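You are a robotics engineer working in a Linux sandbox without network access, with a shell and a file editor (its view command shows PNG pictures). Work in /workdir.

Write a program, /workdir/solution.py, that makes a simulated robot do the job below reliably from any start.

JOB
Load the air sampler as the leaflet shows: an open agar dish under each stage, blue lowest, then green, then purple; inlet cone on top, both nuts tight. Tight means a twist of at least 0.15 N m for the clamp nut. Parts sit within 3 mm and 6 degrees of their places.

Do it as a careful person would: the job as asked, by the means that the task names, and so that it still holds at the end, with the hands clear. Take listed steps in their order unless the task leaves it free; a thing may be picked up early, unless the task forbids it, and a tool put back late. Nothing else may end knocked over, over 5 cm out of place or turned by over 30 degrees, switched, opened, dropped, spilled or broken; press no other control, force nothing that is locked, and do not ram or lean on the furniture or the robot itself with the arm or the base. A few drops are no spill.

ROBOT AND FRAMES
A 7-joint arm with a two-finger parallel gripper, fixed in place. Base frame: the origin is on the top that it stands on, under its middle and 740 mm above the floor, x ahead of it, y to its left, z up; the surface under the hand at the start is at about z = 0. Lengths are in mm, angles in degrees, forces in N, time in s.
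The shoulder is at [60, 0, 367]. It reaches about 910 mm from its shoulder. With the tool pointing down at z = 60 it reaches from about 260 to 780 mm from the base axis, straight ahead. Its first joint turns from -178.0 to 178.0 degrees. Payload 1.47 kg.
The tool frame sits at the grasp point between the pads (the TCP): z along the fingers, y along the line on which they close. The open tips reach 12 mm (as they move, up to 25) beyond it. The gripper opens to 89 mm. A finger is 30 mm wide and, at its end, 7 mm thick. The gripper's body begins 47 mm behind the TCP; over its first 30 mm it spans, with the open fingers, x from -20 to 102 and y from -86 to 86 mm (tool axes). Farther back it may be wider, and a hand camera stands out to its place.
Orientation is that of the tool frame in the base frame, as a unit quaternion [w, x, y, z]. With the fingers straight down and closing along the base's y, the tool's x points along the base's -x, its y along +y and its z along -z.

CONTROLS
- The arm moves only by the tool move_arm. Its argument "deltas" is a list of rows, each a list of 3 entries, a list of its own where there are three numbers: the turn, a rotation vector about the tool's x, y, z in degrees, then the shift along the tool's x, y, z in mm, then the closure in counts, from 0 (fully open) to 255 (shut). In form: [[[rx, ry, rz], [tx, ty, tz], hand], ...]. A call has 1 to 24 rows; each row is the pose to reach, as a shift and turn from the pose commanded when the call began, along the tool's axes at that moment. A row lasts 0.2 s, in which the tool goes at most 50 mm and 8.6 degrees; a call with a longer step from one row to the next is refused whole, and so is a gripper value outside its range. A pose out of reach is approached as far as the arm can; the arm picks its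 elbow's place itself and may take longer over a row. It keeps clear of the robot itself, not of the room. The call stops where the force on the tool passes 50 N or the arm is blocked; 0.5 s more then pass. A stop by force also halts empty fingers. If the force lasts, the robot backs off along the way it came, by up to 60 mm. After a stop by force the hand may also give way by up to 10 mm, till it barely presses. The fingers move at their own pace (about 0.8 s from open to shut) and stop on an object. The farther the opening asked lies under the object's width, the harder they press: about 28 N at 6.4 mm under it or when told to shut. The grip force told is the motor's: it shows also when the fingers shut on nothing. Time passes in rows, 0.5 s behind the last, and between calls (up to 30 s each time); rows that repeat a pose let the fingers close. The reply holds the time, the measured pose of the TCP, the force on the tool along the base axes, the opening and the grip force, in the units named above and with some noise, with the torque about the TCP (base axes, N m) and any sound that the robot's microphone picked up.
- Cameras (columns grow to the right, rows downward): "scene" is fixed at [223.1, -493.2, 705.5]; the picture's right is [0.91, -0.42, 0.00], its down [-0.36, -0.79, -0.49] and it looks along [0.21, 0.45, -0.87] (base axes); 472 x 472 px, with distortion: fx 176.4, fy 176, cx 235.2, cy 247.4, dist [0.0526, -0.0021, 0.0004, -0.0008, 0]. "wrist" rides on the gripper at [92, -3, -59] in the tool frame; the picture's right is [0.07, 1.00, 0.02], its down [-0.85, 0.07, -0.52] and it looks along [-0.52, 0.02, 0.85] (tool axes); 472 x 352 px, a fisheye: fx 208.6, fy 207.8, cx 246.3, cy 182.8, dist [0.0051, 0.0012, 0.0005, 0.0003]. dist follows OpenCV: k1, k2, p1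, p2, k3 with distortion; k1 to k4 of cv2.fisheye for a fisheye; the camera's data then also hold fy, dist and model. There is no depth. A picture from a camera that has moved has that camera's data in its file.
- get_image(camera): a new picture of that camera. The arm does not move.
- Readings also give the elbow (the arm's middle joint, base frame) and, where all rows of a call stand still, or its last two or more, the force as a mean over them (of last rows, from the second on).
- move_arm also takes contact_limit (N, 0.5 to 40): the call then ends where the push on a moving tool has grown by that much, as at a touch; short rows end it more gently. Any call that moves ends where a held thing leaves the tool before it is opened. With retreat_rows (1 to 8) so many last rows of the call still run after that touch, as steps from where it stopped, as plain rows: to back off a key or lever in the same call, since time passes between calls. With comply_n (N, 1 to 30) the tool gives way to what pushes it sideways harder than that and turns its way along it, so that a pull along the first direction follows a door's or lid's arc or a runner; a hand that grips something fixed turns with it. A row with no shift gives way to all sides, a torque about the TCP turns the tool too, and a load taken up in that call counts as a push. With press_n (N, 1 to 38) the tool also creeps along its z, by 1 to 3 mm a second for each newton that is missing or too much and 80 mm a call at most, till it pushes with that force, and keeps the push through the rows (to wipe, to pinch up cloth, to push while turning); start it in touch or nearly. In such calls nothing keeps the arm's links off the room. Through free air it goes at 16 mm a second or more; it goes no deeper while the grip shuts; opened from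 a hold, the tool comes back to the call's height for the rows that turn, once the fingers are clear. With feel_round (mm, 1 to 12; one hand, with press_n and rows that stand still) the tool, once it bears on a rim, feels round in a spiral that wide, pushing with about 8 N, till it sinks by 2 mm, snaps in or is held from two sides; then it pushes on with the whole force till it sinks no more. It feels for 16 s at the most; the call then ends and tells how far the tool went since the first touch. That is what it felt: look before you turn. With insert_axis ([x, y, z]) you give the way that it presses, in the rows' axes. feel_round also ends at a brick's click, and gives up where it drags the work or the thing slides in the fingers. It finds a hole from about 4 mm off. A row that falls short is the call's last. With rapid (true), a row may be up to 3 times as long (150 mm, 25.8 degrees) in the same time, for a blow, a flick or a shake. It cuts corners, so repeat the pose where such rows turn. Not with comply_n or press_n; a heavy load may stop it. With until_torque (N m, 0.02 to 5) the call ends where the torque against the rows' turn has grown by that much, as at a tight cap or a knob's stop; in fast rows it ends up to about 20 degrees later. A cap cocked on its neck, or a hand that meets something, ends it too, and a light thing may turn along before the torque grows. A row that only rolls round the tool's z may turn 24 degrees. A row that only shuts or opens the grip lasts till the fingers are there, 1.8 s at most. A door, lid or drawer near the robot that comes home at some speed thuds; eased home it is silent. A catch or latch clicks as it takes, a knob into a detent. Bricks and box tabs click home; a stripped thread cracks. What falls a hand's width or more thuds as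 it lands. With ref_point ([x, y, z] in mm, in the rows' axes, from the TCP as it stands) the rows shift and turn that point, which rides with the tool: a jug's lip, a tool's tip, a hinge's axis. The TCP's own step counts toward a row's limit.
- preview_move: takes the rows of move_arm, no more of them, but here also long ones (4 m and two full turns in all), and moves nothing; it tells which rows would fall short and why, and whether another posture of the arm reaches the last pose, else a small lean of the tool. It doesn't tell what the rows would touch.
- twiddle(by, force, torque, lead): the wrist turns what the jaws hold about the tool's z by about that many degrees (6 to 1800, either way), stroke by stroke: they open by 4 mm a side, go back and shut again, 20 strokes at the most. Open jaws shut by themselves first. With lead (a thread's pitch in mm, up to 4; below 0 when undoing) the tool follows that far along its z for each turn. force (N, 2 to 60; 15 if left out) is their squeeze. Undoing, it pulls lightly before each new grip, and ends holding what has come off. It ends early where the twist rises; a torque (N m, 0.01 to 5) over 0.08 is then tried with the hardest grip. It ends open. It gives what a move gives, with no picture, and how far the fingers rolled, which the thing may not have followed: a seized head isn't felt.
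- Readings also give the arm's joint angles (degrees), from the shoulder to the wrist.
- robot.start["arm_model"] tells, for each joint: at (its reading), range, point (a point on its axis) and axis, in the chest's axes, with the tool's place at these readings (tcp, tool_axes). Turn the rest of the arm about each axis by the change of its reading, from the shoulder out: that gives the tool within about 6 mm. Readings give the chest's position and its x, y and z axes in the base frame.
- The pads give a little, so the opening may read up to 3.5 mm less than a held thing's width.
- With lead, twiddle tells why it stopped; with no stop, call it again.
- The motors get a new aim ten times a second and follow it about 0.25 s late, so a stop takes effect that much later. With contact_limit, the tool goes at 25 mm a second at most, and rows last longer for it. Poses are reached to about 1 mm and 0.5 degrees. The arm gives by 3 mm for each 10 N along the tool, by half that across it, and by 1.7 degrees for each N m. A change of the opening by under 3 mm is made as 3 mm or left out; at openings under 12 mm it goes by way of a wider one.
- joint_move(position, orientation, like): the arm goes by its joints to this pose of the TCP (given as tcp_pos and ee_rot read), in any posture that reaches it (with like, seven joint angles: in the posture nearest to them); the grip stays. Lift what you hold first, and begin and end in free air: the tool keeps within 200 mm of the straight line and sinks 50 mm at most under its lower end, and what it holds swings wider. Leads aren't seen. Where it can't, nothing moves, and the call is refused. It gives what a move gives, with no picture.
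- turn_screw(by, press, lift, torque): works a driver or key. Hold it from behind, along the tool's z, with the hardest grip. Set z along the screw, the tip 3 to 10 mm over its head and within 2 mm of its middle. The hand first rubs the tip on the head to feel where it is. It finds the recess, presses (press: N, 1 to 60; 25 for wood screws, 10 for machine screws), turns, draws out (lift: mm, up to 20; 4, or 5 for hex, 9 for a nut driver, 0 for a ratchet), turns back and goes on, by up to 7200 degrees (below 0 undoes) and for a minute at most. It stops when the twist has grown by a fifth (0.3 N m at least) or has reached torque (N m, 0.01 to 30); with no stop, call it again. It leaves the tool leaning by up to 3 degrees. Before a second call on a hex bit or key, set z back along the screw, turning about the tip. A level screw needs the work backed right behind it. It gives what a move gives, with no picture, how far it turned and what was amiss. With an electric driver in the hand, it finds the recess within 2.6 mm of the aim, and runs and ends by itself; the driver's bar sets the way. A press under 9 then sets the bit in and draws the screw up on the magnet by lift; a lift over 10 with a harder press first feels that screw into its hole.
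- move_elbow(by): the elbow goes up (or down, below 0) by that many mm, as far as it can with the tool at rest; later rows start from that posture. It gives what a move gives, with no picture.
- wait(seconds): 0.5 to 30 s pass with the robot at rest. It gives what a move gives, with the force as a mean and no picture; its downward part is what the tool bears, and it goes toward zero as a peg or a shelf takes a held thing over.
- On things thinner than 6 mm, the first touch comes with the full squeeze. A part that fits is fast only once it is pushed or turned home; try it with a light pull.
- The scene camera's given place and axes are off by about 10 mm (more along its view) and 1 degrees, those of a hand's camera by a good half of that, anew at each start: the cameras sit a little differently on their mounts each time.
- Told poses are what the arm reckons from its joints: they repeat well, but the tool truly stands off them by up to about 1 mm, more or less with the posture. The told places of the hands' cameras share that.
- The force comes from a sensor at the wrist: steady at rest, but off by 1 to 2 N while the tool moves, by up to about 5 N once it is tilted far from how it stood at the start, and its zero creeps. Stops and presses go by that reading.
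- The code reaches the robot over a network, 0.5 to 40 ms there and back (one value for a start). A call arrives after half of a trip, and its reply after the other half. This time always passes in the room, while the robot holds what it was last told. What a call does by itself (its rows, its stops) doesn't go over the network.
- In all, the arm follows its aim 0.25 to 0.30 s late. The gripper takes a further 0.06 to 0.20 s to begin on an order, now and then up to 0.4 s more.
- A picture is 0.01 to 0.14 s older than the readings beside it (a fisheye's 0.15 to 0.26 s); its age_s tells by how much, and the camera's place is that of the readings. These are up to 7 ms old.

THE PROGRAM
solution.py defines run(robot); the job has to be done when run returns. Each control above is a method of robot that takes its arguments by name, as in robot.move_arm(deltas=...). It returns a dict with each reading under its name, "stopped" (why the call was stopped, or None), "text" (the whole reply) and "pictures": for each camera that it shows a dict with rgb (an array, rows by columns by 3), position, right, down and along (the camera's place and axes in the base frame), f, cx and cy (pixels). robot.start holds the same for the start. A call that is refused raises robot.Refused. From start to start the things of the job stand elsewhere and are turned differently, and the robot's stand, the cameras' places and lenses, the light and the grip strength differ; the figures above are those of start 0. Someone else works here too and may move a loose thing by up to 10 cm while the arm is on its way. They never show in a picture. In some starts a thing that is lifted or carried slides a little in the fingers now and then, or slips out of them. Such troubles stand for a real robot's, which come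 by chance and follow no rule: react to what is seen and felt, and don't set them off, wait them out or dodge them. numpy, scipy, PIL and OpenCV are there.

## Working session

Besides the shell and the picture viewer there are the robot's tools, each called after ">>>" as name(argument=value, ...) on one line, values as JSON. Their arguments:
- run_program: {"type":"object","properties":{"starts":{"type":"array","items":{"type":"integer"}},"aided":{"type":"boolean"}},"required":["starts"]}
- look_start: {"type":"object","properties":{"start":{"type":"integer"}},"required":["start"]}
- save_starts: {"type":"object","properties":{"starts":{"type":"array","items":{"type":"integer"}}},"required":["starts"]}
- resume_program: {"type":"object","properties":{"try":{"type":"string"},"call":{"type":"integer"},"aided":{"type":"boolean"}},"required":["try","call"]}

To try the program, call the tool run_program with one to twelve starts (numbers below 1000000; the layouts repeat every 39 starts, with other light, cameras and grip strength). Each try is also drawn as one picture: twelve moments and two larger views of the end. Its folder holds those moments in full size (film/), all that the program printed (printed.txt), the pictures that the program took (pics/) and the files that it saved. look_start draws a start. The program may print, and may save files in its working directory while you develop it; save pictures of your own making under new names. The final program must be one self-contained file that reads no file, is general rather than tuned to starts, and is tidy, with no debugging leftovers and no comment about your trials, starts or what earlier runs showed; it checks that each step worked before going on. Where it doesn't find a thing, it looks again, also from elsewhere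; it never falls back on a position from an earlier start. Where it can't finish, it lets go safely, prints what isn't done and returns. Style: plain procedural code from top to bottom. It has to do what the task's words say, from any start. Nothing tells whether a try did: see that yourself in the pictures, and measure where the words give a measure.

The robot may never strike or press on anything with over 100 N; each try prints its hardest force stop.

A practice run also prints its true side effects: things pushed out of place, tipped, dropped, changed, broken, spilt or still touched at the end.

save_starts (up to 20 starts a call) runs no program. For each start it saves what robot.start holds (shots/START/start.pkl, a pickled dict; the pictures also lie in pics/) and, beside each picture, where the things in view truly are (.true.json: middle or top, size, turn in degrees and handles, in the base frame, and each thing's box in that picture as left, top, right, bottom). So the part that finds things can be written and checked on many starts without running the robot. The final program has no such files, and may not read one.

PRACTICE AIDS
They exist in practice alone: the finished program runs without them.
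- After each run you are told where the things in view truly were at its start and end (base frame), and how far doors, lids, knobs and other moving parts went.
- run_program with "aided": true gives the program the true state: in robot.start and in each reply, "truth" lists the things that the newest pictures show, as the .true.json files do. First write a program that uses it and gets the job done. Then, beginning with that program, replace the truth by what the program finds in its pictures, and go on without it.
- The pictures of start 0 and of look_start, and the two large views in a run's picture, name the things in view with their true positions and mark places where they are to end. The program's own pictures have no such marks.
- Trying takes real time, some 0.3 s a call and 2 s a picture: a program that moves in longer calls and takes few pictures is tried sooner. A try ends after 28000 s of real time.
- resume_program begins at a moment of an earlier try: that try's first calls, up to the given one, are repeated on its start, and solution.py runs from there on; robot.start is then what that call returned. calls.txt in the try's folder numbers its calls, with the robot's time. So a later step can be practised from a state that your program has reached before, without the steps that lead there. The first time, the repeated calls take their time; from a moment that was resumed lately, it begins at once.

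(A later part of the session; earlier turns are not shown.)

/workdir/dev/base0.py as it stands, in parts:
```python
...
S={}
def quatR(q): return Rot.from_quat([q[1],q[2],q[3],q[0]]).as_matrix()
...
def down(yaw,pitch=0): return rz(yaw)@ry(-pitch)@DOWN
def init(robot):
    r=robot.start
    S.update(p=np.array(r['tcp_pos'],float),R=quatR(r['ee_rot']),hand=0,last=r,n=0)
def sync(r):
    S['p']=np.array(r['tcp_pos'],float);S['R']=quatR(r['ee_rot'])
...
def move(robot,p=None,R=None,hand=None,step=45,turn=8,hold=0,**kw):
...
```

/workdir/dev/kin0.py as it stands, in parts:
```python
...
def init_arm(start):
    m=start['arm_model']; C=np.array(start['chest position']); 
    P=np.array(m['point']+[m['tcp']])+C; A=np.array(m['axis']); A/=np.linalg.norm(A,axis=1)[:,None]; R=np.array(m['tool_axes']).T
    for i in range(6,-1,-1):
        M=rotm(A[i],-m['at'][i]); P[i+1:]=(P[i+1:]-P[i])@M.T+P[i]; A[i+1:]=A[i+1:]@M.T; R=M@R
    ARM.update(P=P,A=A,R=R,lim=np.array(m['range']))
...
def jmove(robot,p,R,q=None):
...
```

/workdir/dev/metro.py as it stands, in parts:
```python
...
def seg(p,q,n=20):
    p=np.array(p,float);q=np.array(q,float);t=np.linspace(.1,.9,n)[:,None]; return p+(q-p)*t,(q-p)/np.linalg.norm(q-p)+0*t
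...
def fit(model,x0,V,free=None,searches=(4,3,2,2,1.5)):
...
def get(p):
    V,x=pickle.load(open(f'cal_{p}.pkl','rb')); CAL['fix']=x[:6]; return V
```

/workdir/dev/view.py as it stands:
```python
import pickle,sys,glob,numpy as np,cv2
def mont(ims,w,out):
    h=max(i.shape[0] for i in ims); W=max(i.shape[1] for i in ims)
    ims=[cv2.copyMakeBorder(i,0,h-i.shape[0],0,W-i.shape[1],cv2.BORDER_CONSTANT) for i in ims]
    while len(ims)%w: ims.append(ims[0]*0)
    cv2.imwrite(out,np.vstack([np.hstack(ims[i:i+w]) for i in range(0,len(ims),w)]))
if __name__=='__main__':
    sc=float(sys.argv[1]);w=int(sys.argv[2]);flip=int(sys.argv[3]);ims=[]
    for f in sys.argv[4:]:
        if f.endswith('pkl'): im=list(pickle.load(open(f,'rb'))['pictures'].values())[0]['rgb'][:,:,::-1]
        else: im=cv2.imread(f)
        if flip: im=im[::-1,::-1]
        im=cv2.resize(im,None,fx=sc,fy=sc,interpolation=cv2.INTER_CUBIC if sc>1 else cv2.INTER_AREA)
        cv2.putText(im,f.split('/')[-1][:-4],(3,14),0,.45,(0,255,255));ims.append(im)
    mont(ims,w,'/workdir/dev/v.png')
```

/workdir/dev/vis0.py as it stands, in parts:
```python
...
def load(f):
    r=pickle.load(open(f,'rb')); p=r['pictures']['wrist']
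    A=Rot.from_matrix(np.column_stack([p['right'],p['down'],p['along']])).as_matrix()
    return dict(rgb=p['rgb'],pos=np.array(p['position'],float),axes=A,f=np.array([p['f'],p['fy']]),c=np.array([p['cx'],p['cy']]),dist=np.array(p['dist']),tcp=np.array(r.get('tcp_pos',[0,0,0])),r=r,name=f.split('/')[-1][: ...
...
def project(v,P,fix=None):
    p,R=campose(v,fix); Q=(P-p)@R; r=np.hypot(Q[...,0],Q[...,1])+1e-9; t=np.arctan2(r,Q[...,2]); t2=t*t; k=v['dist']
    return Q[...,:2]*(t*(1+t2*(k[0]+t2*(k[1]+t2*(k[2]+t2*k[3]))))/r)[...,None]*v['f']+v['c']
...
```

```bash
cd /workdir; R=$(ls -d runs/* | tail -1); grep -E "fine|OFFSET|SEAT|NUT|REFUSED|_done|nut_" $R/printed.txt | cut -c1-260 | grep -v "TRUTH stage_[oiug]" | grep -v "TRUTH dish_[oiug]"; awk '/^NUT/{f=1} f' $R/printed.txt | grep -vE "chest|elbow|TRUTH|ee_rot" | cut -c1-400
```

```text
   fine 0 [-0.2 -0.2 -0.2] [-0.16  0.03 -0.08]
   fine 1 [-0.2 -0.2 -0.2] [-0.16  0.03 -0.08]
   fine 2 [ 0.5  0.9 -0.1] [ 0.29 -0.21 -0.08]
   fine 3 [-0.3 -0.4  0.3] [-0.07  0.09  0.4 ]
   fine 4 [-0.3 -0.4  0.4] [-0.07  0.09 -0.08]
   fine 5 [-0.1  0.5 -0.5] [-0.07  0.09 -0.08]
TRUTH dish_done [('blood agar dish', [352.0, 215.0, 64.0], -53.0, 0, [58.0, 71.0]), ('sampler pump', [352.0, 216.0, 78.0], -108.0, 0, [0.0, 156.0])]
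REFUSED it found no way there; nothing moved [ 153. -168.  260.] [-61. -61.   0. 172.   0.  70. -76.]
   fine 0 [-0.1 -0.4  0.5] [-0.04  0.25  0.08]
   fine 1 [ 0.2  0.4 -0.8] [ 0.18 -0.44  0.08]
   fine 2 [ 0.1 -0.4  0.3] [-0.04  0.25  0.08]
   fine 3 [-0.7  0.2  0.2] [-0.16  0.03 -0.17]
   fine 4 [ 0.  -0.   0.3] [-0.16  0.03 -0.17]
OFFSET (0, 0) t=68.2 p=[352.1, 215.5, 161.2] F=[-0.1, -0.1, 0.1] M=[0.01, -0.02, 0.0] op=54.7 g=0.0 stop=None depth 13.800000000000011
SEAT t=73.8 p=[351.8, 215.5, 83.8] F=[0.1, 0.0, 0.0] M=[0.0, -0.01, 0.0] op=54.7 g=0.1 stop=None 88
TRUTH stage_done [('blood agar dish', [352.0, 215.0, 64.0], -53.0, 0, [58.0, 71.0]), ('sampler pump', [352.0, 216.0, 78.0], -108.0, 0, [0.0, 156.0])]
   fine 0 [-0.3 -0.2 -0.7] [-0.05 -0.32 -0.08]
   fine 1 [-0.2 -0.3  0.5] [0.12 0.23 0.08]
   fine 2 [ 0.6  0.7 -0.2] [0.12 0.23 0.08]
   fine 3 [-0.2 -0.2 -0.5] [-0.12 -0.23 -0.08]
   fine 4 [-0.2 -0.2 -0.5] [-0.12 -0.23 -0.08]
   fine 5 [-0.1 -0.4  0.7] [ 0.19  0.13 -0.08]
TRUTH dish_done [('blood agar dish', [352.0, 214.0, 77.0], -120.0, 0, [71.0, 84.0]), ('blood agar dish', [352.0, 215.0, 64.0], -53.0, 0, [58.0, 71.0]), ('sampler pump', [352.0, 216.0, 78.0], -108.0, 0, [0.0, 156.0])]
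   fine 0 [ 0.1 -0.3  0.2] [ 0.07 -0.09  0.24]
   fine 1 [ 0.1 -0.3  0.5] [ 0.07 -0.09 -0.33]
   fine 2 [-0.7  0.3 -0.2] [-0.39  0.14  0.24]
   fine 3 [ 0.3 -0.3 -0.4] [ 0.16 -0.03 -0.33]
   fine 4 [ 0.2 -0.3 -0.1] [ 0.07 -0.09  0.24]
   fine 5 [-0.4  1.4  0.2] [ 0.07 -0.09  0.24]
OFFSET (0, 0.8) t=153.6 p=[352.7, 216.0, 161.1] F=[-0.1, -0.2, -0.8] M=[0.03, -0.01, 0.01] op=59.8 g=16.5 stop=None depth 13.900000000000006
   fine 0 [ 0.2 -0.3  0.5] [-0.08  0.51 -0.33]
   fine 1 [-0.8 -0.1  0.1] [ 0.13 -0.19 -0.33]
   fine 2 [0.6 0.6 0.3] [ 0.13 -0.19  0.17]
   fine 3 [ 0.1 -0.3 -0.6] [-0.32  0.05  0.24]
   fine 4 [-0.8  0.2 -0.3] [ 0.13 -0.19 -0.33]
   fine 5 [0.8 0.4 0.2] [-0.23  0.12  0.24]
OFFSET (0, 1.3) t=169.7 p=[353.2, 216.0, 160.9] F=[-0.2, -0.1, -0.6] M=[0.04, -0.01, 0.01] op=59.8 g=16.6 stop=None depth 14.099999999999994
   fine 0 [0.  0.1 0.3] [0.37 0.27 0.24]
   fine 1 [0.  0.3 0.3] [-0.25 -0.04 -0.17]
   fine 2 [-0.8 -0.6 -0.3] [ 0.13 -0.19 -0.24]
   fine 3 [ 0.7 -0.1  0.2] [-0.32  0.05  0.33]
   fine 4 [-0.4  0.3 -0.4] [ 0.13 -0.19 -0.17]
   fine 5 [ 0.5 -0.1 -0.1] [ 0.13 -0.19 -0.17]
OFFSET (0, 1.8) t=184.8 p=[354.3, 215.5, 175.0] F=[-0.2, 0.1, 0.7] M=[-0.03, 0.01, -0.02] op=59.8 g=16.7 stop=stopped in row 4: the force on the tool changed by as much as was asked; the commanded pose now lies on the row's line, as far along as the tool got d
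   fine 0 [-0.3  0.1  0.2] [0.01 0.57 0.33]
   fine 1 [ 0.4 -0.3 -0.4] [ 0.23 -0.12 -0.17]
   fine 2 [-0.5  0.1  0.2] [-0.32  0.05 -0.17]
   fine 3 [0.8 0.6 0.3] [ 0.13 -0.19  0.33]
   fine 4 [-0.8 -0.1 -0.2] [-0.32  0.05 -0.24]
   fine 5 [ 0.4 -0.7  0.1] [ 0.13 -0.19 -0.24]
OFFSET (0, 2.5) t=199.9 p=[355.5, 214.7, 175.2] F=[0.2, 0.1, 0.1] M=[-0.01, 0.02, 0.01] op=59.8 g=16.7 stop=stopped in row 5: the force on the tool changed by as much as was asked; the commanded pose now lies on the row's line, as far along as the tool got dep
   fine 0 [0.1 0.2 0.3] [ 0.13 -0.19  0.33]
   fine 1 [ 0.2  0.2 -0.5] [-0.02  0.41  0.33]
   fine 2 [0.1 0.1 0.2] [ 0.13 -0.19 -0.4 ]
   fine 3 [ 0.2 -0.   0.6] [-0.25 -0.04  0.08]
   fine 4 [ 0.  -0.7 -0.6] [0.03 0.16 0.08]
   fine 5 [ 0.3  0.4 -0.4] [0.03 0.16 0.08]
OFFSET (0, 0) t=216.1 p=[352.7, 215.5, 161.0] F=[0.2, 0.5, -0.6] M=[-0.06, 0.02, 0.01] op=59.8 g=16.2 stop=None depth 14.0
SEAT t=220.6 p=[353.1, 216.2, 109.1] F=[-0.8, 0.3, 2.9] M=[-0.02, 0.13, 0.0] op=59.8 g=16.4 stop=None 112
TRUTH stage_done [('blood agar dish', [350.0, 213.0, 77.0], -120.0, 0, [70.0, 84.0]), ('medium sieve stage', [352.0, 216.0, 93.0], -108.0, 7, [73.0, 112.0]), ('blood agar dish', [352.0, 215.0, 64.0], -52.0, 0, [57.0, 71.0]), ('sampler pump', [352.0, 216.0, 78.
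   fine 0 [-0.3 -0.1  0.5] [0.09 0.07 0.08]
   fine 1 [ 0.  -0.  -0.4] [0.09 0.07 0.08]
TRUTH dish_done [('blood agar dish', [352.0, 215.0, 93.0], 125.0, 0, [86.0, 100.0]), ('blood agar dish', [351.0, 215.0, 77.0], -118.0, 0, [71.0, 84.0]), ('medium sieve stage', [352.0, 216.0, 79.0], -107.0, 0, [66.0, 91.0]), ('blood agar dish', [351.0, 216.0, 6
   fine 0 [ 0.  -0.1  0.1] [-0.09 -0.07 -0.08]
OFFSET (0, 0) t=273.6 p=[352.1, 216.1, 161.0] F=[-0.2, 0.2, -0.8] M=[-0.01, -0.05, 0.0] op=59.8 g=16.5 stop=None depth 14.0
SEAT t=276.9 p=[352.3, 216.1, 131.7] F=[-0.2, 0.4, -0.7] M=[-0.04, -0.05, 0.0] op=59.8 g=16.7 stop=None 136
TRUTH stage_done [('blood agar dish', [352.0, 215.0, 93.0], 125.0, 0, [86.0, 100.0]), ('blood agar dish', [352.0, 215.0, 77.0], -118.0, 0, [71.0, 84.0]), ('medium sieve stage', [353.0, 216.0, 79.0], -107.0, 0, [66.0, 91.0]), ('blood agar dish', [351.0, 216.0, 
   fine 0 [ 0.2 -0.2  0.3] [-0.25 -0.04 -0.08]
   fine 1 [-0.9  0.2  0.2] [ 0.44  0.18 -0.08]
   fine 2 [ 0.1 -0.2 -0.5] [-0.25 -0.04 -0.08]
   fine 3 [ 0.6  0.8 -0.1] [-0.25 -0.04 -0.08]
   fine 4 [ 0.  -0.4  0.2] [ 0.2  -0.28  0.49]
   fine 5 [-0.3 -0.4  0.6] [0.44 0.18 0.08]
OFFSET (0, 0) t=311.6 p=[351.9, 215.3, 195.1] F=[-0.1, 0.3, -0.5] M=[-0.03, -0.03, 0.0] op=24.8 g=16.9 stop=None depth 13.900000000000006
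SEAT t=314.1 p=[352.2, 215.5, 182.2] F=[-0.3, 0.3, -0.6] M=[-0.04, -0.06, 0.0] op=24.8 g=16.9 stop=None 187
TRUTH stage_done [('blood agar dish', [352.0, 215.0, 93.0], 125.0, 0, [86.0, 99.0]), ('blood agar dish', [352.0, 215.0, 77.0], -118.0, 0, [70.0, 84.0]), ('medium sieve stage', [353.0, 216.0, 78.0], -107.0, 0, [66.0, 90.0]), ('blood agar dish', [351.0, 216.0, 6
TRUTH nut_grip [('blood agar dish', [352.0, 215.0, 93.0], 125.0, 0, [86.0, 99.0]), ('blood agar dish', [352.0, 215.0, 77.0], -118.0, 0, [70.0, 84.0]), ('medium sieve stage', [353.0, 216.0, 78.0], -107.0, 0, [66.0, 90.0]), ('blood agar dish', [351.0, 216.0, 64.
TRUTH nut_up [('blood agar dish', [352.0, 215.0, 93.0], 125.0, 0, [86.0, 99.0]), ('blood agar dish', [352.0, 215.0, 77.0], -118.0, 0, [70.0, 84.0]), ('medium sieve stage', [353.0, 216.0, 78.0], -107.0, 0, [66.0, 90.0]), ('blood agar dish', [351.0, 216.0, 64.0]
   fine 0 [-0.5 -0.3  0.2] [ 0.02  0.11 -0.18]
   fine 1 [1.  0.4 0.5] [0.02 0.11 0.4 ]
   fine 2 [-0.1  0.1 -0.3] [-0.05 -0.34 -0.18]
   fine 3 [-0.   0.1 -0.2] [ 0.02  0.11 -0.07]
TRUTH nut_over [('blood agar dish', [352.0, 215.0, 93.0], 125.0, 0, [86.0, 99.0]), ('blood agar dish', [352.0, 215.0, 77.0], -118.0, 0, [70.0, 84.0]), ('medium sieve stage', [353.0, 216.0, 78.0], -107.0, 0, [66.0, 90.0]), ('blood agar dish', [351.0, 216.0, 64.
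NUT t=343.2 p=[336.8, 168.3, 181.5] F=[-0.3, 0.1, 0.7] M=[-0.01, -0.05, 0.01] op=25.2 g=18.6 stop=stopped in row 8: the force on the tool changed by as much as was asked; the commanded pose now lies on the row's line, as far along as the tool got
TRUTH nut_on [('blood agar dish', [352.0, 215.0, 93.0], 125.0, 0, [86.0, 99.0]), ('blood agar dish', [352.0, 215.0, 77.0], -118.0, 0, [70.0, 83.0]), ('medium sieve stage', [353.0, 216.0, 78.0], -107.0, 0, [66.0, 90.0]), ('blood agar dish', [352.0, 216.0, 64.0]
TRUTH nut_turned [('blood agar dish', [352.0, 215.0, 93.0], 125.0, 0, [86.0, 99.0]), ('blood agar dish', [352.0, 215.0, 77.0], -118.0, 0, [70.0, 83.0]), ('medium sieve stage', [353.0, 215.0, 78.0], -107.0, 0, [66.0, 90.0]), ('blood agar dish', [351.0, 216.0, 6
TRUTH nut_turned [('blood agar dish', [352.0, 215.0, 93.0], 125.0, 0, [86.0, 99.0]), ('blood agar dish', [352.0, 215.0, 77.0], -118.0, 0, [70.0, 83.0]), ('medium sieve stage', [353.0, 215.0, 78.0], -107.0, 0, [66.0, 90.0]), ('blood agar dish', [351.0, 216.0, 6
TRUTH nut_turned [('blood agar dish', [352.0, 215.0, 93.0], 125.0, 0, [86.0, 99.0]), ('blood agar dish', [352.0, 215.0, 77.0], -118.0, 0, [70.0, 83.0]), ('medium sieve stage', [353.0, 215.0, 78.0], -107.0, 0, [66.0, 90.0]), ('blood agar dish', [351.0, 216.0, 6
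TRUTH nut_turned [('blood agar dish', [352.0, 215.0, 93.0], 125.0, 0, [86.0, 99.0]), ('blood agar dish', [352.0, 215.0, 77.0], -118.0, 0, [70.0, 83.0]), ('medium sieve stage', [353.0, 215.0, 78.0], -107.0, 0, [66.0, 90.0]), ('blood agar dish', [351.0, 216.0, 6
NUT t=343.2 p=[336.8, 168.3, 181.5] F=[-0.3, 0.1, 0.7] M=[-0.01, -0.05, 0.01] op=25.2 g=18.6 stop=stopped in row 8: the force on the tool changed by as much as was asked; the commanded pose now lies on the row's line, as far along as the tool got
time: 406.0
tcp_pos: [337.1, 168.1, 178.3]
wrist_force: [-0.2, 0.0, 0.5]
mean force: [-0.2, 0.02, 0.44]
moment: [0.02, -0.05, 0.0]
opening: 38.1
grasp_force: 0.1
joint angles: [2.0, -13.3, 30.7, 157.1, 12.7, 35.4, 149.8]
fingers rolled: 1010.0
strokes: 7
time: 467.5
tcp_pos: [336.5, 168.2, 175.4]
wrist_force: [-0.5, -0.1, 0.5]
mean force: [-0.62, -0.08, 0.5]
moment: [0.03, -0.08, 0.0]
opening: 38.1
grasp_force: 0.2
joint angles: [-3.8, -14.4, 37.7, 157.9, 15.3, 33.9, 168.9]
fingers rolled: 920.0
strokes: 6
time: 502.6
tcp_pos: [336.8, 168.0, 174.3]
wrist_force: [-0.4, -0.2, 0.3]
mean force: [-0.35, -0.03, 0.34]
moment: [0.05, -0.09, -0.01]
opening: 38.4
grasp_force: 0.0
joint angles: [19.4, -11.7, 12.7, 158.3, 4.4, 32.7, -0.3]
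fingers rolled: 214.0
strokes: 4
stopped: the twist at the wrist rose to the torque asked for
time: 515.3
tcp_pos: [337.3, 168.2, 174.2]
wrist_force: [-0.1, -0.1, 0.5]
mean force: [-0.09, -0.07, 0.45]
moment: [0.04, -0.03, -0.01]
opening: 38.4
grasp_force: 0.1
joint angles: [19.1, -11.7, 13.0, 158.3, 4.5, 32.5, 1.8]
fingers rolled: 1.0
strokes: 2
stopped: the twist at the wrist rose to the torque asked for
                                                                                                                                                                                                                                                                                                                                                                                                                
```

```bash
cd /workdir; R=runs/006_start0; grep -A6 REFUSED $R/printed.txt | cut -c1-250; grep "TRUTH nut_" $R/printed.txt | sed -e "s/\[.*('inlet/(inlet/"; ls $R/*.pkl | xargs -n1 basename | tr '\n' ' '; python3 dev/view.py 1.3 3 1 $R/s00[1234]*.pkl $(ls $R/*stage_over.pkl | sed -n 6p) $(ls $R/*stage_done.pkl | sed -n 3p) $(ls $R/*stage_over.pkl | tail -1) $(ls $R/*stage_done.pkl | tail -1) $R/*nut_o*.pkl $(ls $R/*nut_turned.pkl | sed -n '1p;4p')
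```

```text
REFUSED it found no way there; nothing moved [ 153. -168.  260.] [-61. -61.   0. 172.   0.  70. -76.]
moved t=45.8 p=[231.5, -19.3, 135.4] F=[-0.1, -0.1, -0.2] M=[0.01, -0.02, -0.01] op=76.2 g=0.0 stop=None err [ 78.5 148.7  79.4] [ 0.09  0.07 -0.  ] [38.0, -107.1, -89.7, 181.2, -89.4, 107.4, -32.9] []
moved t=46.5 p=[232.0, -20.1, 130.9] F=[-0.1, 0.0, -0.2] M=[0.0, -0.01, 0.0] op=76.2 g=0.1 stop=None err [ 79.  147.9 104.9] [ 0.16 -0.02  0.16] [37.7, -107.4, -91.8, 181.2, -91.4, 107.9, -33.1] []
moved t=48.7 p=[231.9, -20.1, 130.9] F=[-0.1, 0.0, -0.2] M=[0.0, -0.01, 0.0] op=55.1 g=0.1 stop=None err [ 78.9 147.9 104.9] [ 0.16 -0.02  0.16] [37.7, -107.4, -91.8, 181.2, -91.4, 107.9, -33.2] []
TRUTH stage_grip [('blood agar dish', [352.0, 215.0, 64.0], -53.0, 0, [58.0, 71.0]), ('sampler pump', [352.0, 216.0, 78.0], -108.0, 0, [0.0, 156.0])]
moved t=51.5 p=[232.7, -20.3, 365.4] F=[-0.2, 0.1, -0.3] M=[-0.01, -0.04, 0.01] op=55.1 g=0.1 stop=None err [ 79.7 147.7 105.4] [0.19 0.14 0.16] [62.7, -85.9, -30.6, 151.6, -32.6, 110.5, -24.4] []
TRUTH stage_up [('blood agar dish', [352.0, 215.0, 64.0], -53.0, 0, [58.0, 71.0]), ('sampler pump', [352.0, 216.0, 78.0], -108.0, 0, [0.0, 156.0])]
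TRUTH nut_grip (inlet cone', [352.0, 216.0, 139.0], -108.0, 0, [114.0, 164.0]), ('sampler pump', [352.0, 216.0, 78.0], -108.0, 0, [0.0, 156.0])]
TRUTH nut_up (inlet cone', [352.0, 216.0, 139.0], -108.0, 0, [114.0, 164.0]), ('clamp nut', [230.0, 350.0, 236.0], -17.0, 0, [228.0, 245.0]), ('sampler pump', [352.0, 216.0, 78.0], -108.0, 0, [0.0, 156.0])]
TRUTH nut_over (inlet cone', [352.0, 216.0, 139.0], -108.0, 0, [114.0, 164.0]), ('clamp nut', [337.0, 168.0, 169.0], -85.0, 0, [160.0, 178.0]), ('sampler pump', [352.0, 216.0, 78.0], -108.0, 0, [0.0, 156.0])]
TRUTH nut_on (inlet cone', [352.0, 216.0, 139.0], -108.0, 0, [114.0, 164.0]), ('clamp nut', [337.0, 168.0, 158.0], -85.0, 0, [150.0, 167.0]), ('sampler pump', [352.0, 216.0, 78.0], -108.0, 0, [0.0, 156.0])]
TRUTH nut_turned (inlet cone', [352.0, 216.0, 139.0], -108.0, 0, [114.0, 164.0]), ('clamp nut', [337.0, 168.0, 155.0], -16.0, 0, [147.0, 164.0]), ('sampler pump', [352.0, 216.0, 78.0], -108.0, 0, [0.0, 156.0])]
TRUTH nut_turned (inlet cone', [352.0, 216.0, 139.0], -108.0, 0, [114.0, 164.0]), ('clamp nut', [337.0, 168.0, 153.0], 144.0, 0, [144.0, 161.0]), ('sampler pump', [352.0, 216.0, 78.0], -108.0, 0, [0.0, 156.0])]
TRUTH nut_turned (inlet cone', [352.0, 216.0, 139.0], -108.0, 0, [114.0, 164.0]), ('clamp nut', [337.0, 168.0, 152.0], -83.0, 0, [144.0, 161.0]), ('sampler pump', [352.0, 216.0, 78.0], -108.0, 0, [0.0, 156.0])]
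TRUTH nut_turned (inlet cone', [352.0, 216.0, 139.0], -108.0, 0, [114.0, 164.0]), ('clamp nut', [337.0, 168.0, 152.0], -85.0, 0, [144.0, 161.0]), ('sampler pump', [352.0, 216.0, 78.0], -108.0, 0, [0.0, 156.0])]
s000_dish_grip.pkl s001_dish_up.pkl s002_dish_over.pkl s003_dish_in.pkl s004_dish_done.pkl s005_stage_grip.pkl s006_stage_up.pkl s007_stage_over.pkl s008_stage_on.pkl s009_stage_in.pkl s010_stage_done.pkl s011_dish_grip.pkl s012_dish_up.pkl s013_dish_over.pkl s014_dish_in.pkl s015_dish_done.pkl s016_stage_grip.pkl s017_stage_up.pkl s018_stage_over.pkl s019_stage_on.pkl s020_stage_over.pkl s021_stage_on.pkl s022_stage_over.pkl s023_stage_on.pkl s024_stage_over.pkl s025_stage_on.pkl s026_stage_over.pkl s027_stage_on.pkl s028_stage_in.pkl s029_stage_done.pkl s030_dish_grip.pkl s031_dish_up.pkl s032_dish_over.pkl s033_dish_in.pkl s034_dish_done.pkl s035_stage_grip.pkl s036_stage_up.pkl s037_stage_over.pkl s038_stage_on.pkl s039_stage_in.pkl s040_stage_done.pkl s041_stage_grip.pkl s042_stage_up.pkl s043_stage_over.pkl s044_stage_on.pkl s045_stage_in.pkl s046_stage_done.pkl s047_nut_grip.pkl s048_nut_up.pkl s049_nut_over.pkl s050_nut_on.pkl s051_nut_turned.pkl s052_nut_turned.pkl s053_nut_turned.pkl s054_nut_turned.pkl 
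```

View /workdir/dev/v.png

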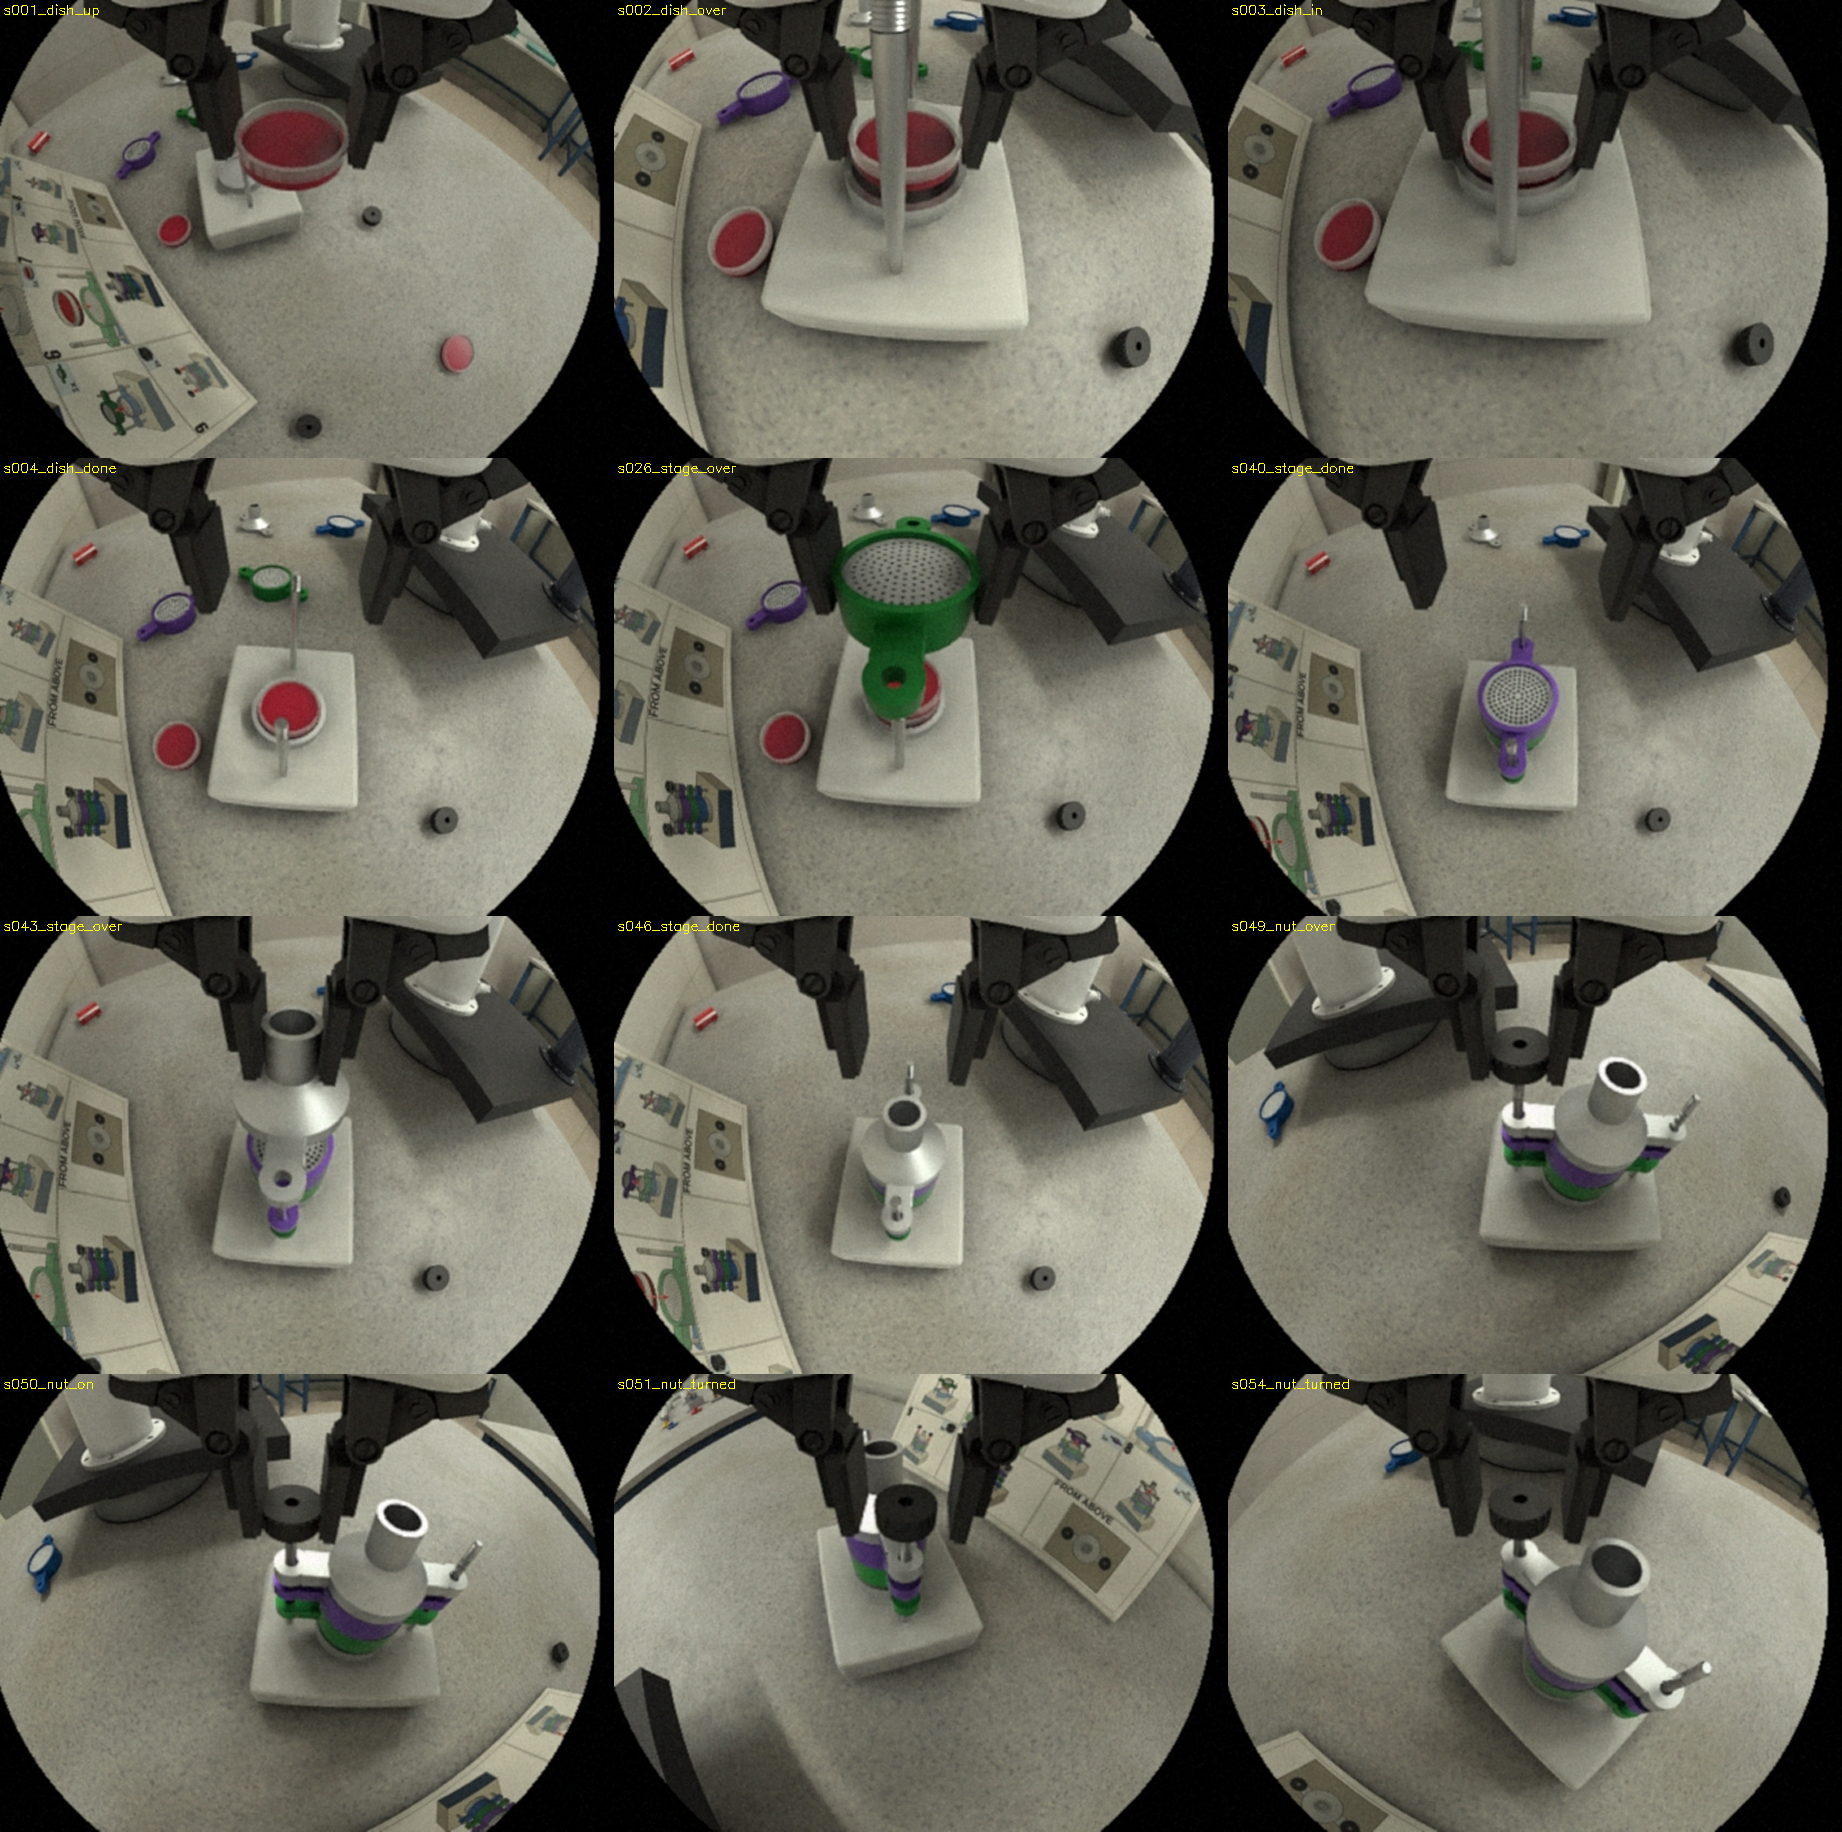

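```bash
cd /workdir
cd dev; cat > m5.py <<'E'
from metro import *
get('pump')
def orth(v,z,x0,x1,y0,y1,res=1):
    Y,X=np.meshgrid(np.arange(y1,y0,-res),np.arange(x1,x0,-res)); uv=project(v,np.stack([X,Y,X*0+z],-1)).astype(np.float32)
    im=cv2.remap(v['rgb'][...,::-1],uv[...,0],uv[...,1],cv2.INTER_CUBIC); im=(255*(im/255.)**.6).astype(np.uint8)
    for k in range(y0,y1,50): j=min(int((y1-k)/res),im.shape[1]-1); im[::4,j]=(0,255,0); cv2.putText(im,str(k),(j-10,10),0,.35,(0,0,255))
    for k in range(x0,x1,50): j=min(int((x1-k)/res),im.shape[0]-1); im[j,::4]=(0,255,0); cv2.putText(im,str(k),(0,j),0,.35,(0,0,255))
    return im
V=[load(f) for f in sorted(glob.glob('../runs/004_start0/s*_base.pkl'))]
W=V+get('pump')[:2]+get('pump')[11:]+get('cone')
def plate(x,cam):
    K=[(x['x1'],x['y1']),(x['x1'],x['y0']),(-20,x['y0']),(-20,x['y1'])]
    return [seg([*K[i],z],[*K[j],z]) for i,j in((0,1),(1,2),(3,0)) for z in(x['top'],x['bot'])]
x=fit(plate,dict(x1=130,y0=-130,y1=200,top=100,bot=70),V,searches=(10,8,6,4,3,2))
mont([orth(V[i],100,-200,250,-250,350) for i in(0,1,2,3,4)]+[orth(V[2],0,-200,250,-250,350)],3,'v.png')
L=[load(f) for f in sorted(glob.glob('../runs/003_start0/s*_leaf.pkl'))]+get('pump')[:5]
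def leaf(x,cam):
    u=np.array([np.cos(np.radians(8)),np.sin(np.radians(8))]); w=u[::-1]*[-1,1]; c=np.array([614,259])
    K=[[*(c+u*x['u0']+w*x['w']),x['z0']],[*(c+u*x['u0']-w*x['w']),x['z0']],[*(c+u*x['u1']-w*x['w']),x['z1']],[*(c+u*x['u1']+w*x['w']),x['z1']]]
    return [seg(K[i],K[i-1],40) for i in range(4)]
x=fit(leaf,dict(u0=-96,u1=96,w=210,z0=2,z1=265),L,searches=(10,8,6,4,3,2))
E
python3 m5.py
```

```text
{'x1': 138.15, 'y0': -129.03, 'y1': 215.47, 'top': 101.37, 'bot': 67.63} 0.2462205747743312
{'u0': -96.2, 'u1': 54.0, 'w': 210.47, 'z0': 4.22, 'z1': 266.91} 0.2673300738083951
```

View /workdir/dev/v.png

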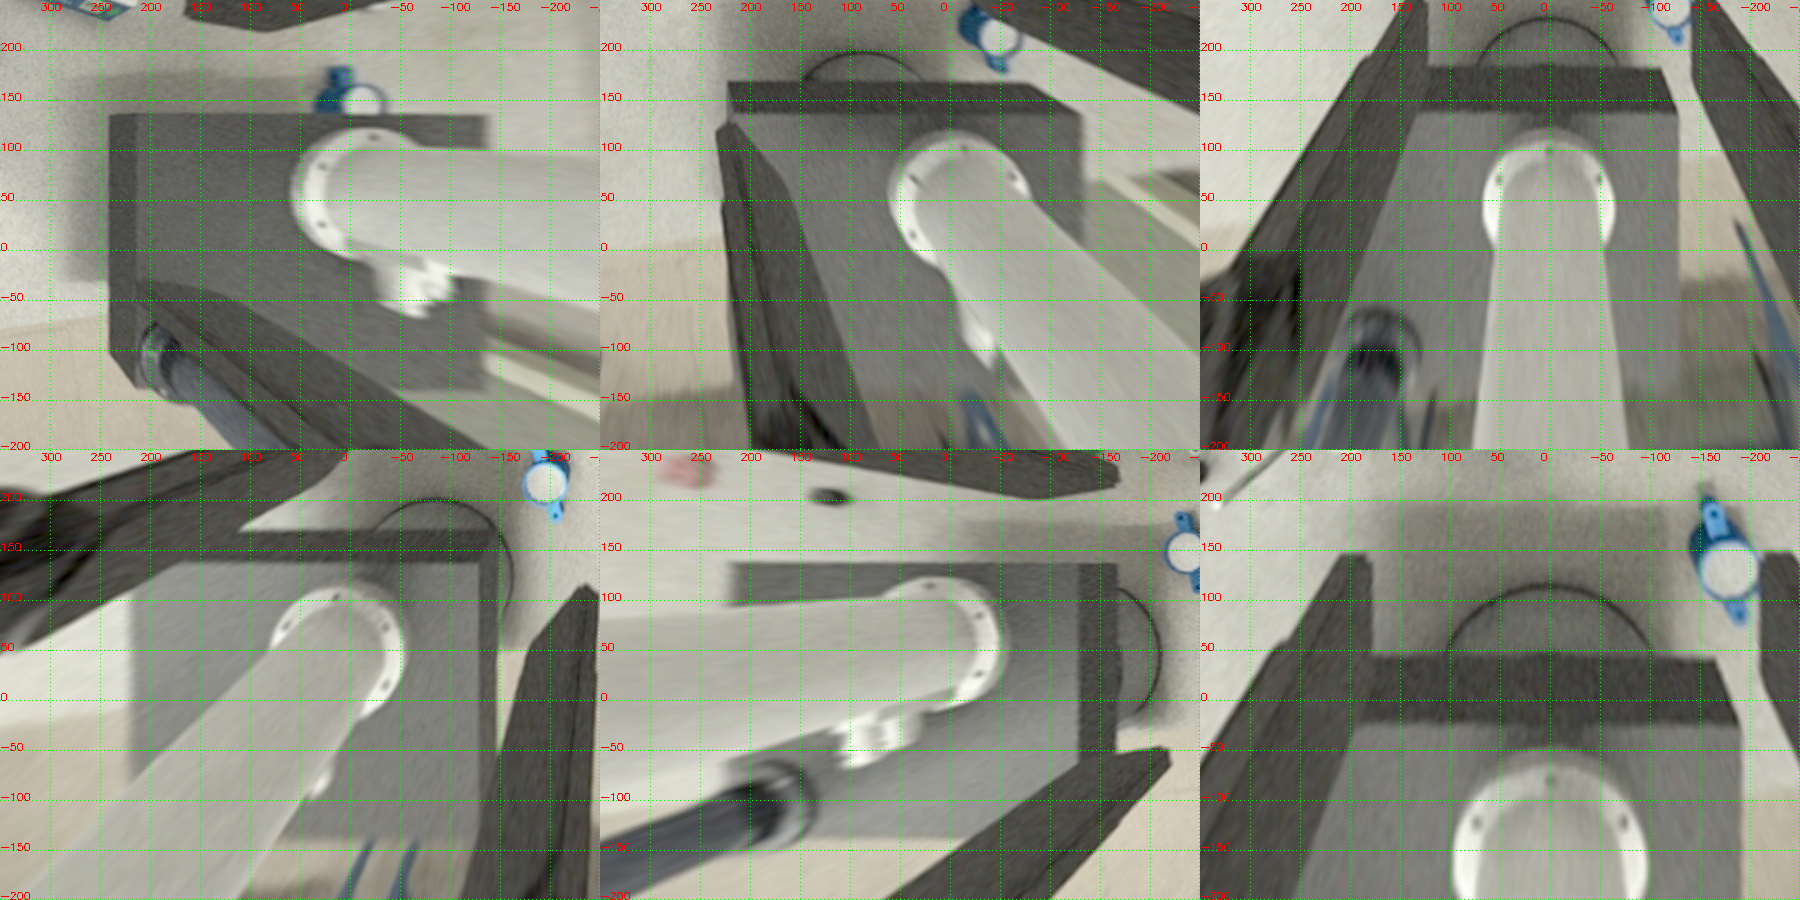

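```bash
cd /workdir
mkdir -p src; cat > dev/kin1.py <<'E'
SHOULDER = np.array([60.0, 0.0, 367.0])
UPPER_ARM = np.array([52.5, 0.0, 293.0])
FOREARM = np.array([-77.5, 0.0, 342.5])
HAND = np.array([-76.0, 0.0, 246.8])
LIM=np.array([[-175.0, 175.0], [-116.0, 118.0], [-175.0, 175.0], [-3.0, 181.0], [-175.0, 175.0], [-95.0, 178.0], [-175.0, 175.0]])
def turn(axis, degrees):
    a = np.radians(np.asarray(degrees, float))
    i, j, k = {"x": (1, 2, 0), "y": (2, 0, 1), "z": (0, 1, 2)}[axis]
    m = np.zeros(a.shape + (3, 3))
    m[..., i, i] = m[..., j, j] = np.cos(a)
    m[..., j, i], m[..., i, j], m[..., k, k] = np.sin(a), -np.sin(a), 1
    return m
def wrap(a): return (a+180)%360-180
def link_frames(q):
    frames = [np.eye(3)]
    for i, axis in enumerate("zyzyzyz"):
        frames.append(frames[-1] @ turn(axis, q[..., i] + 180 * (i == 6)))
    elbow = SHOULDER + frames[3] @ UPPER_ARM
    wrist = elbow + frames[4] @ FOREARM
    return frames, elbow, wrist, wrist + frames[6] @ HAND
def postures(p, R, step=5):
    q7 = np.arange(-170, 171, step, dtype=float)
    m6 = R @ turn("z", 180 - q7)
    d = np.einsum("nij,ni->nj", m6, p - m6 @ HAND - SHOULDER)
    a, b = np.linalg.norm(UPPER_ARM), np.linalg.norm(FOREARM)
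    found = []
    with np.errstate(invalid="ignore"):
        q4 = np.degrees(np.arccos(((d * d).sum(1) - a * a - b * b) / (2 * a * b)) + np.arccos(UPPER_ARM @ FOREARM / (a * b)))
        e = turn("y", -q4) @ UPPER_ARM + FOREARM
        side = np.arcsin(-d[:, 1] / e[:, 0])
        for q5 in (side, np.pi - side):
            q6 = np.degrees(np.arctan2(e[:, 0] * np.cos(q5), e[:, 2]) - np.arctan2(d[:, 0], d[:, 2]))
            m = m6 @ turn("y", -q6) @ turn("z", -np.degrees(q5)) @ turn("y", -q4)
            for s in (1, -1):
                q123 = np.degrees([np.arctan2(s * m[:, 1, 2], s * m[:, 0, 2]), s * np.arccos(m[:, 2, 2]), np.arctan2(s * m[:, 2, 1], -s * m[:, 2, 0])])
                found.append(wrap(np.column_stack([*q123, q4, np.degrees(q5), q6, q7])))
    q = np.vstack(found)
    return q[((q > LIM[:, 0] + 4) & (q < LIM[:, 1] - 4)).all(1)]
def tip(w): return np.interp(w,[0,25.8,36.7,49,58.8,68,88.7],[24.2,24.9,24.4,23,21.2,19.2,12])
def hand_balls(w):
    t, y = tip(w), w / 2
    ky, kz = np.interp(w, [0, 26, 59, 89], [42, 54, 68, 76]), np.interp(w, [0, 26, 59, 89], [-50, -53, -62, -74])
    half = [(x, y + 3.5, t - z, 4.5) for x in (-11.5, 0, 11.5) for z in (4, 11)]
    half += [(x, y + 6.5, t - z, 8) for x in (-9, 0, 9) for z in (21, 33)]
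    half += [(x, y + 7, t - 45, 13) for x in (-5, 5)] + [(0, (y + 9 + ky) / 2, (t - 45 + kz) / 2, 13), (0, ky, kz, 12)]
    half += [(0, 34, -66, 24), (0, 11, -66, 24), (0, 24, -100, 33), (0, 12, -140, 41)]
    mid = [(0, 0, z, 42) for z in (-180, -215, -250)] + [(-45, 0, -97, 22), (-45, 0, -118, 22), (92, 0, -88, 27), (60, 0, -112, 11)]
    return np.vstack([half, np.array(half) * [1, -1, 1, 1], mid])
def box_d(P,c,h,R=np.eye(3)):
    d=np.abs((P-c)@R)-h; return np.linalg.norm(np.maximum(d,0),axis=-1)+np.minimum(d.max(-1),0)
def plate_gap(p,R,w):
    B=hand_balls(w); g=box_d(B[:,:3]@R.T+p,[0,42.5,83.5],[138,172.5,16.5])-B[:,3]; return g.min().round(1),B[g.argmin()].round()
E
cat dev/base0.py dev/kin0.py dev/kin1.py > solution.py; cat >> solution.py <<'E'
def best(p,R,q0,minr):
    Q=postures(np.array(p,float),R); F,E,W,T=link_frames(Q)
    c=np.abs(Q-q0)@[1,1,1,1,.3,.3,.2]+5*np.maximum(0,minr-np.hypot(W[:,0]-60,W[:,1]))+np.maximum(0,560-E[:,2])
    return Q[c.argmin()]
def run(robot):
    init(robot); init_arm(robot.start)
    move(robot,[420,0,400])
    home=np.array([0,0,0,150,0,30,0.])
    jmove(robot,[400,-50,380],down(180))
    for yaw,pitch,h in ((180,0,30),(180,0,150),(150,0,30),(120,0,30),(90,0,30),(90,0,150),(180,15,150),(180,30,150),(180,45,150),(150,30,30),(130,40,30),(10,0,150),(10,-30,150),(10,-50,150)):
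        R=down(yaw,pitch); p=np.array([330,-60,110.])
        for minr in ((0,330) if pitch in(0,15) and yaw>140 else (330,)):
            jmove(robot,[400,-60,300],down(180))
            if jmove(robot,p+[0,0,100],R,best(p+[0,0,100],R,best(p,R,home,minr),minr)) is None: continue
            if jmove(robot,p,R,best(p,R,home,minr)) is None: continue
            move(robot,[270,-60,70],hand=h); move(robot,[255,-60,45])
            print('PREV',robot.preview_move(deltas=[[[0,0,0],list(R.T@[-150,0,0]),h]])['text'])
            r=move(robot,[105,-60,45],step=10); q=np.array(r['joint angles']); F,E,W,T=link_frames(q)
            print('RES',yaw,pitch,h,minr,r['tcp_pos'],T.round(1),'gap',plate_gap(np.array(r['tcp_pos']),quatR(r['ee_rot']),r['opening']),'Wr',np.hypot(W[0]-60,W[1]).round(),W[2].round(),q,r['text'].split('\n')[-1])
            sync(r); move(robot,[255,-60,45]); move(robot,[270,-60,75]); move(robot,[330,-60,200])
    jmove(robot,[400,-60,300],down(180))
    for p in ([153,-168,26],[200,0,26],[174,-5,26],[823,316,20],[775,143,20],[764,96,20]):
        print('PREV',p,robot.preview_move(deltas=[[[0,0,0],list(S['R'].T@(p-S['p'])),100]])['text'])
    print(' '*3000)
E
```

```text
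(no output)
```

>>> run_program(starts=[0], aided=true)

```text
start 0: the program ran to its end; ended at 296 s after 189 calls; force stops 0; side effects: none; picture: runs/007_start0/film.png
truly, at the start (base frame, mm): blood agar dish middle [466.0, 207.0, 6.0], turned -144.0 degrees; fine sieve stage middle [153.0, -168.0, 12.0], turned 15.0 degrees; blood agar dish middle [268.0, 570.0, 6.0], turned -140.0 degrees; medium sieve stage middle [325.0, -6.0, 12.0], turned 134.0 degrees; blood agar dish middle [384.0, 365.0, 6.0], turned -75.0 degrees; coarse sieve stage middle [467.0, 19.0, 12.0], turned 33.0 degrees; inlet cone middle [319.0, -217.0, 25.0], turned 111.0 degrees; clamp nut middle [461.0, 508.0, 8.0], turned 85.0 degrees; clamp nut middle [229.0, 350.0, 8.0], turned -16.0 degrees; sampler pump middle [352.0, 216.0, 78.0], turned -108.0 degrees; leaflet middle [614.0, 259.0, 132.0], turned -82.0 degrees
truly, at the end (base frame, mm): blood agar dish middle [466.0, 207.0, 6.0], turned -144.0 degrees; fine sieve stage middle [153.0, -168.0, 12.0], turned 15.0 degrees; blood agar dish middle [268.0, 570.0, 6.0], turned -140.0 degrees; medium sieve stage middle [325.0, -6.0, 12.0], turned 134.0 degrees; blood agar dish middle [384.0, 365.0, 6.0], turned -75.0 degrees; coarse sieve stage middle [467.0, 19.0, 12.0], turned 33.0 degrees; inlet cone middle [319.0, -217.0, 25.0], turned 111.0 degrees; clamp nut middle [461.0, 508.0, 8.0], turned 85.0 degrees; clamp nut middle [229.0, 350.0, 8.0], turned -16.0 degrees; sampler pump middle [352.0, 216.0, 78.0], turned -108.0 degrees; leaflet middle [614.0, 259.0, 132.0], turned -82.0 degrees
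```

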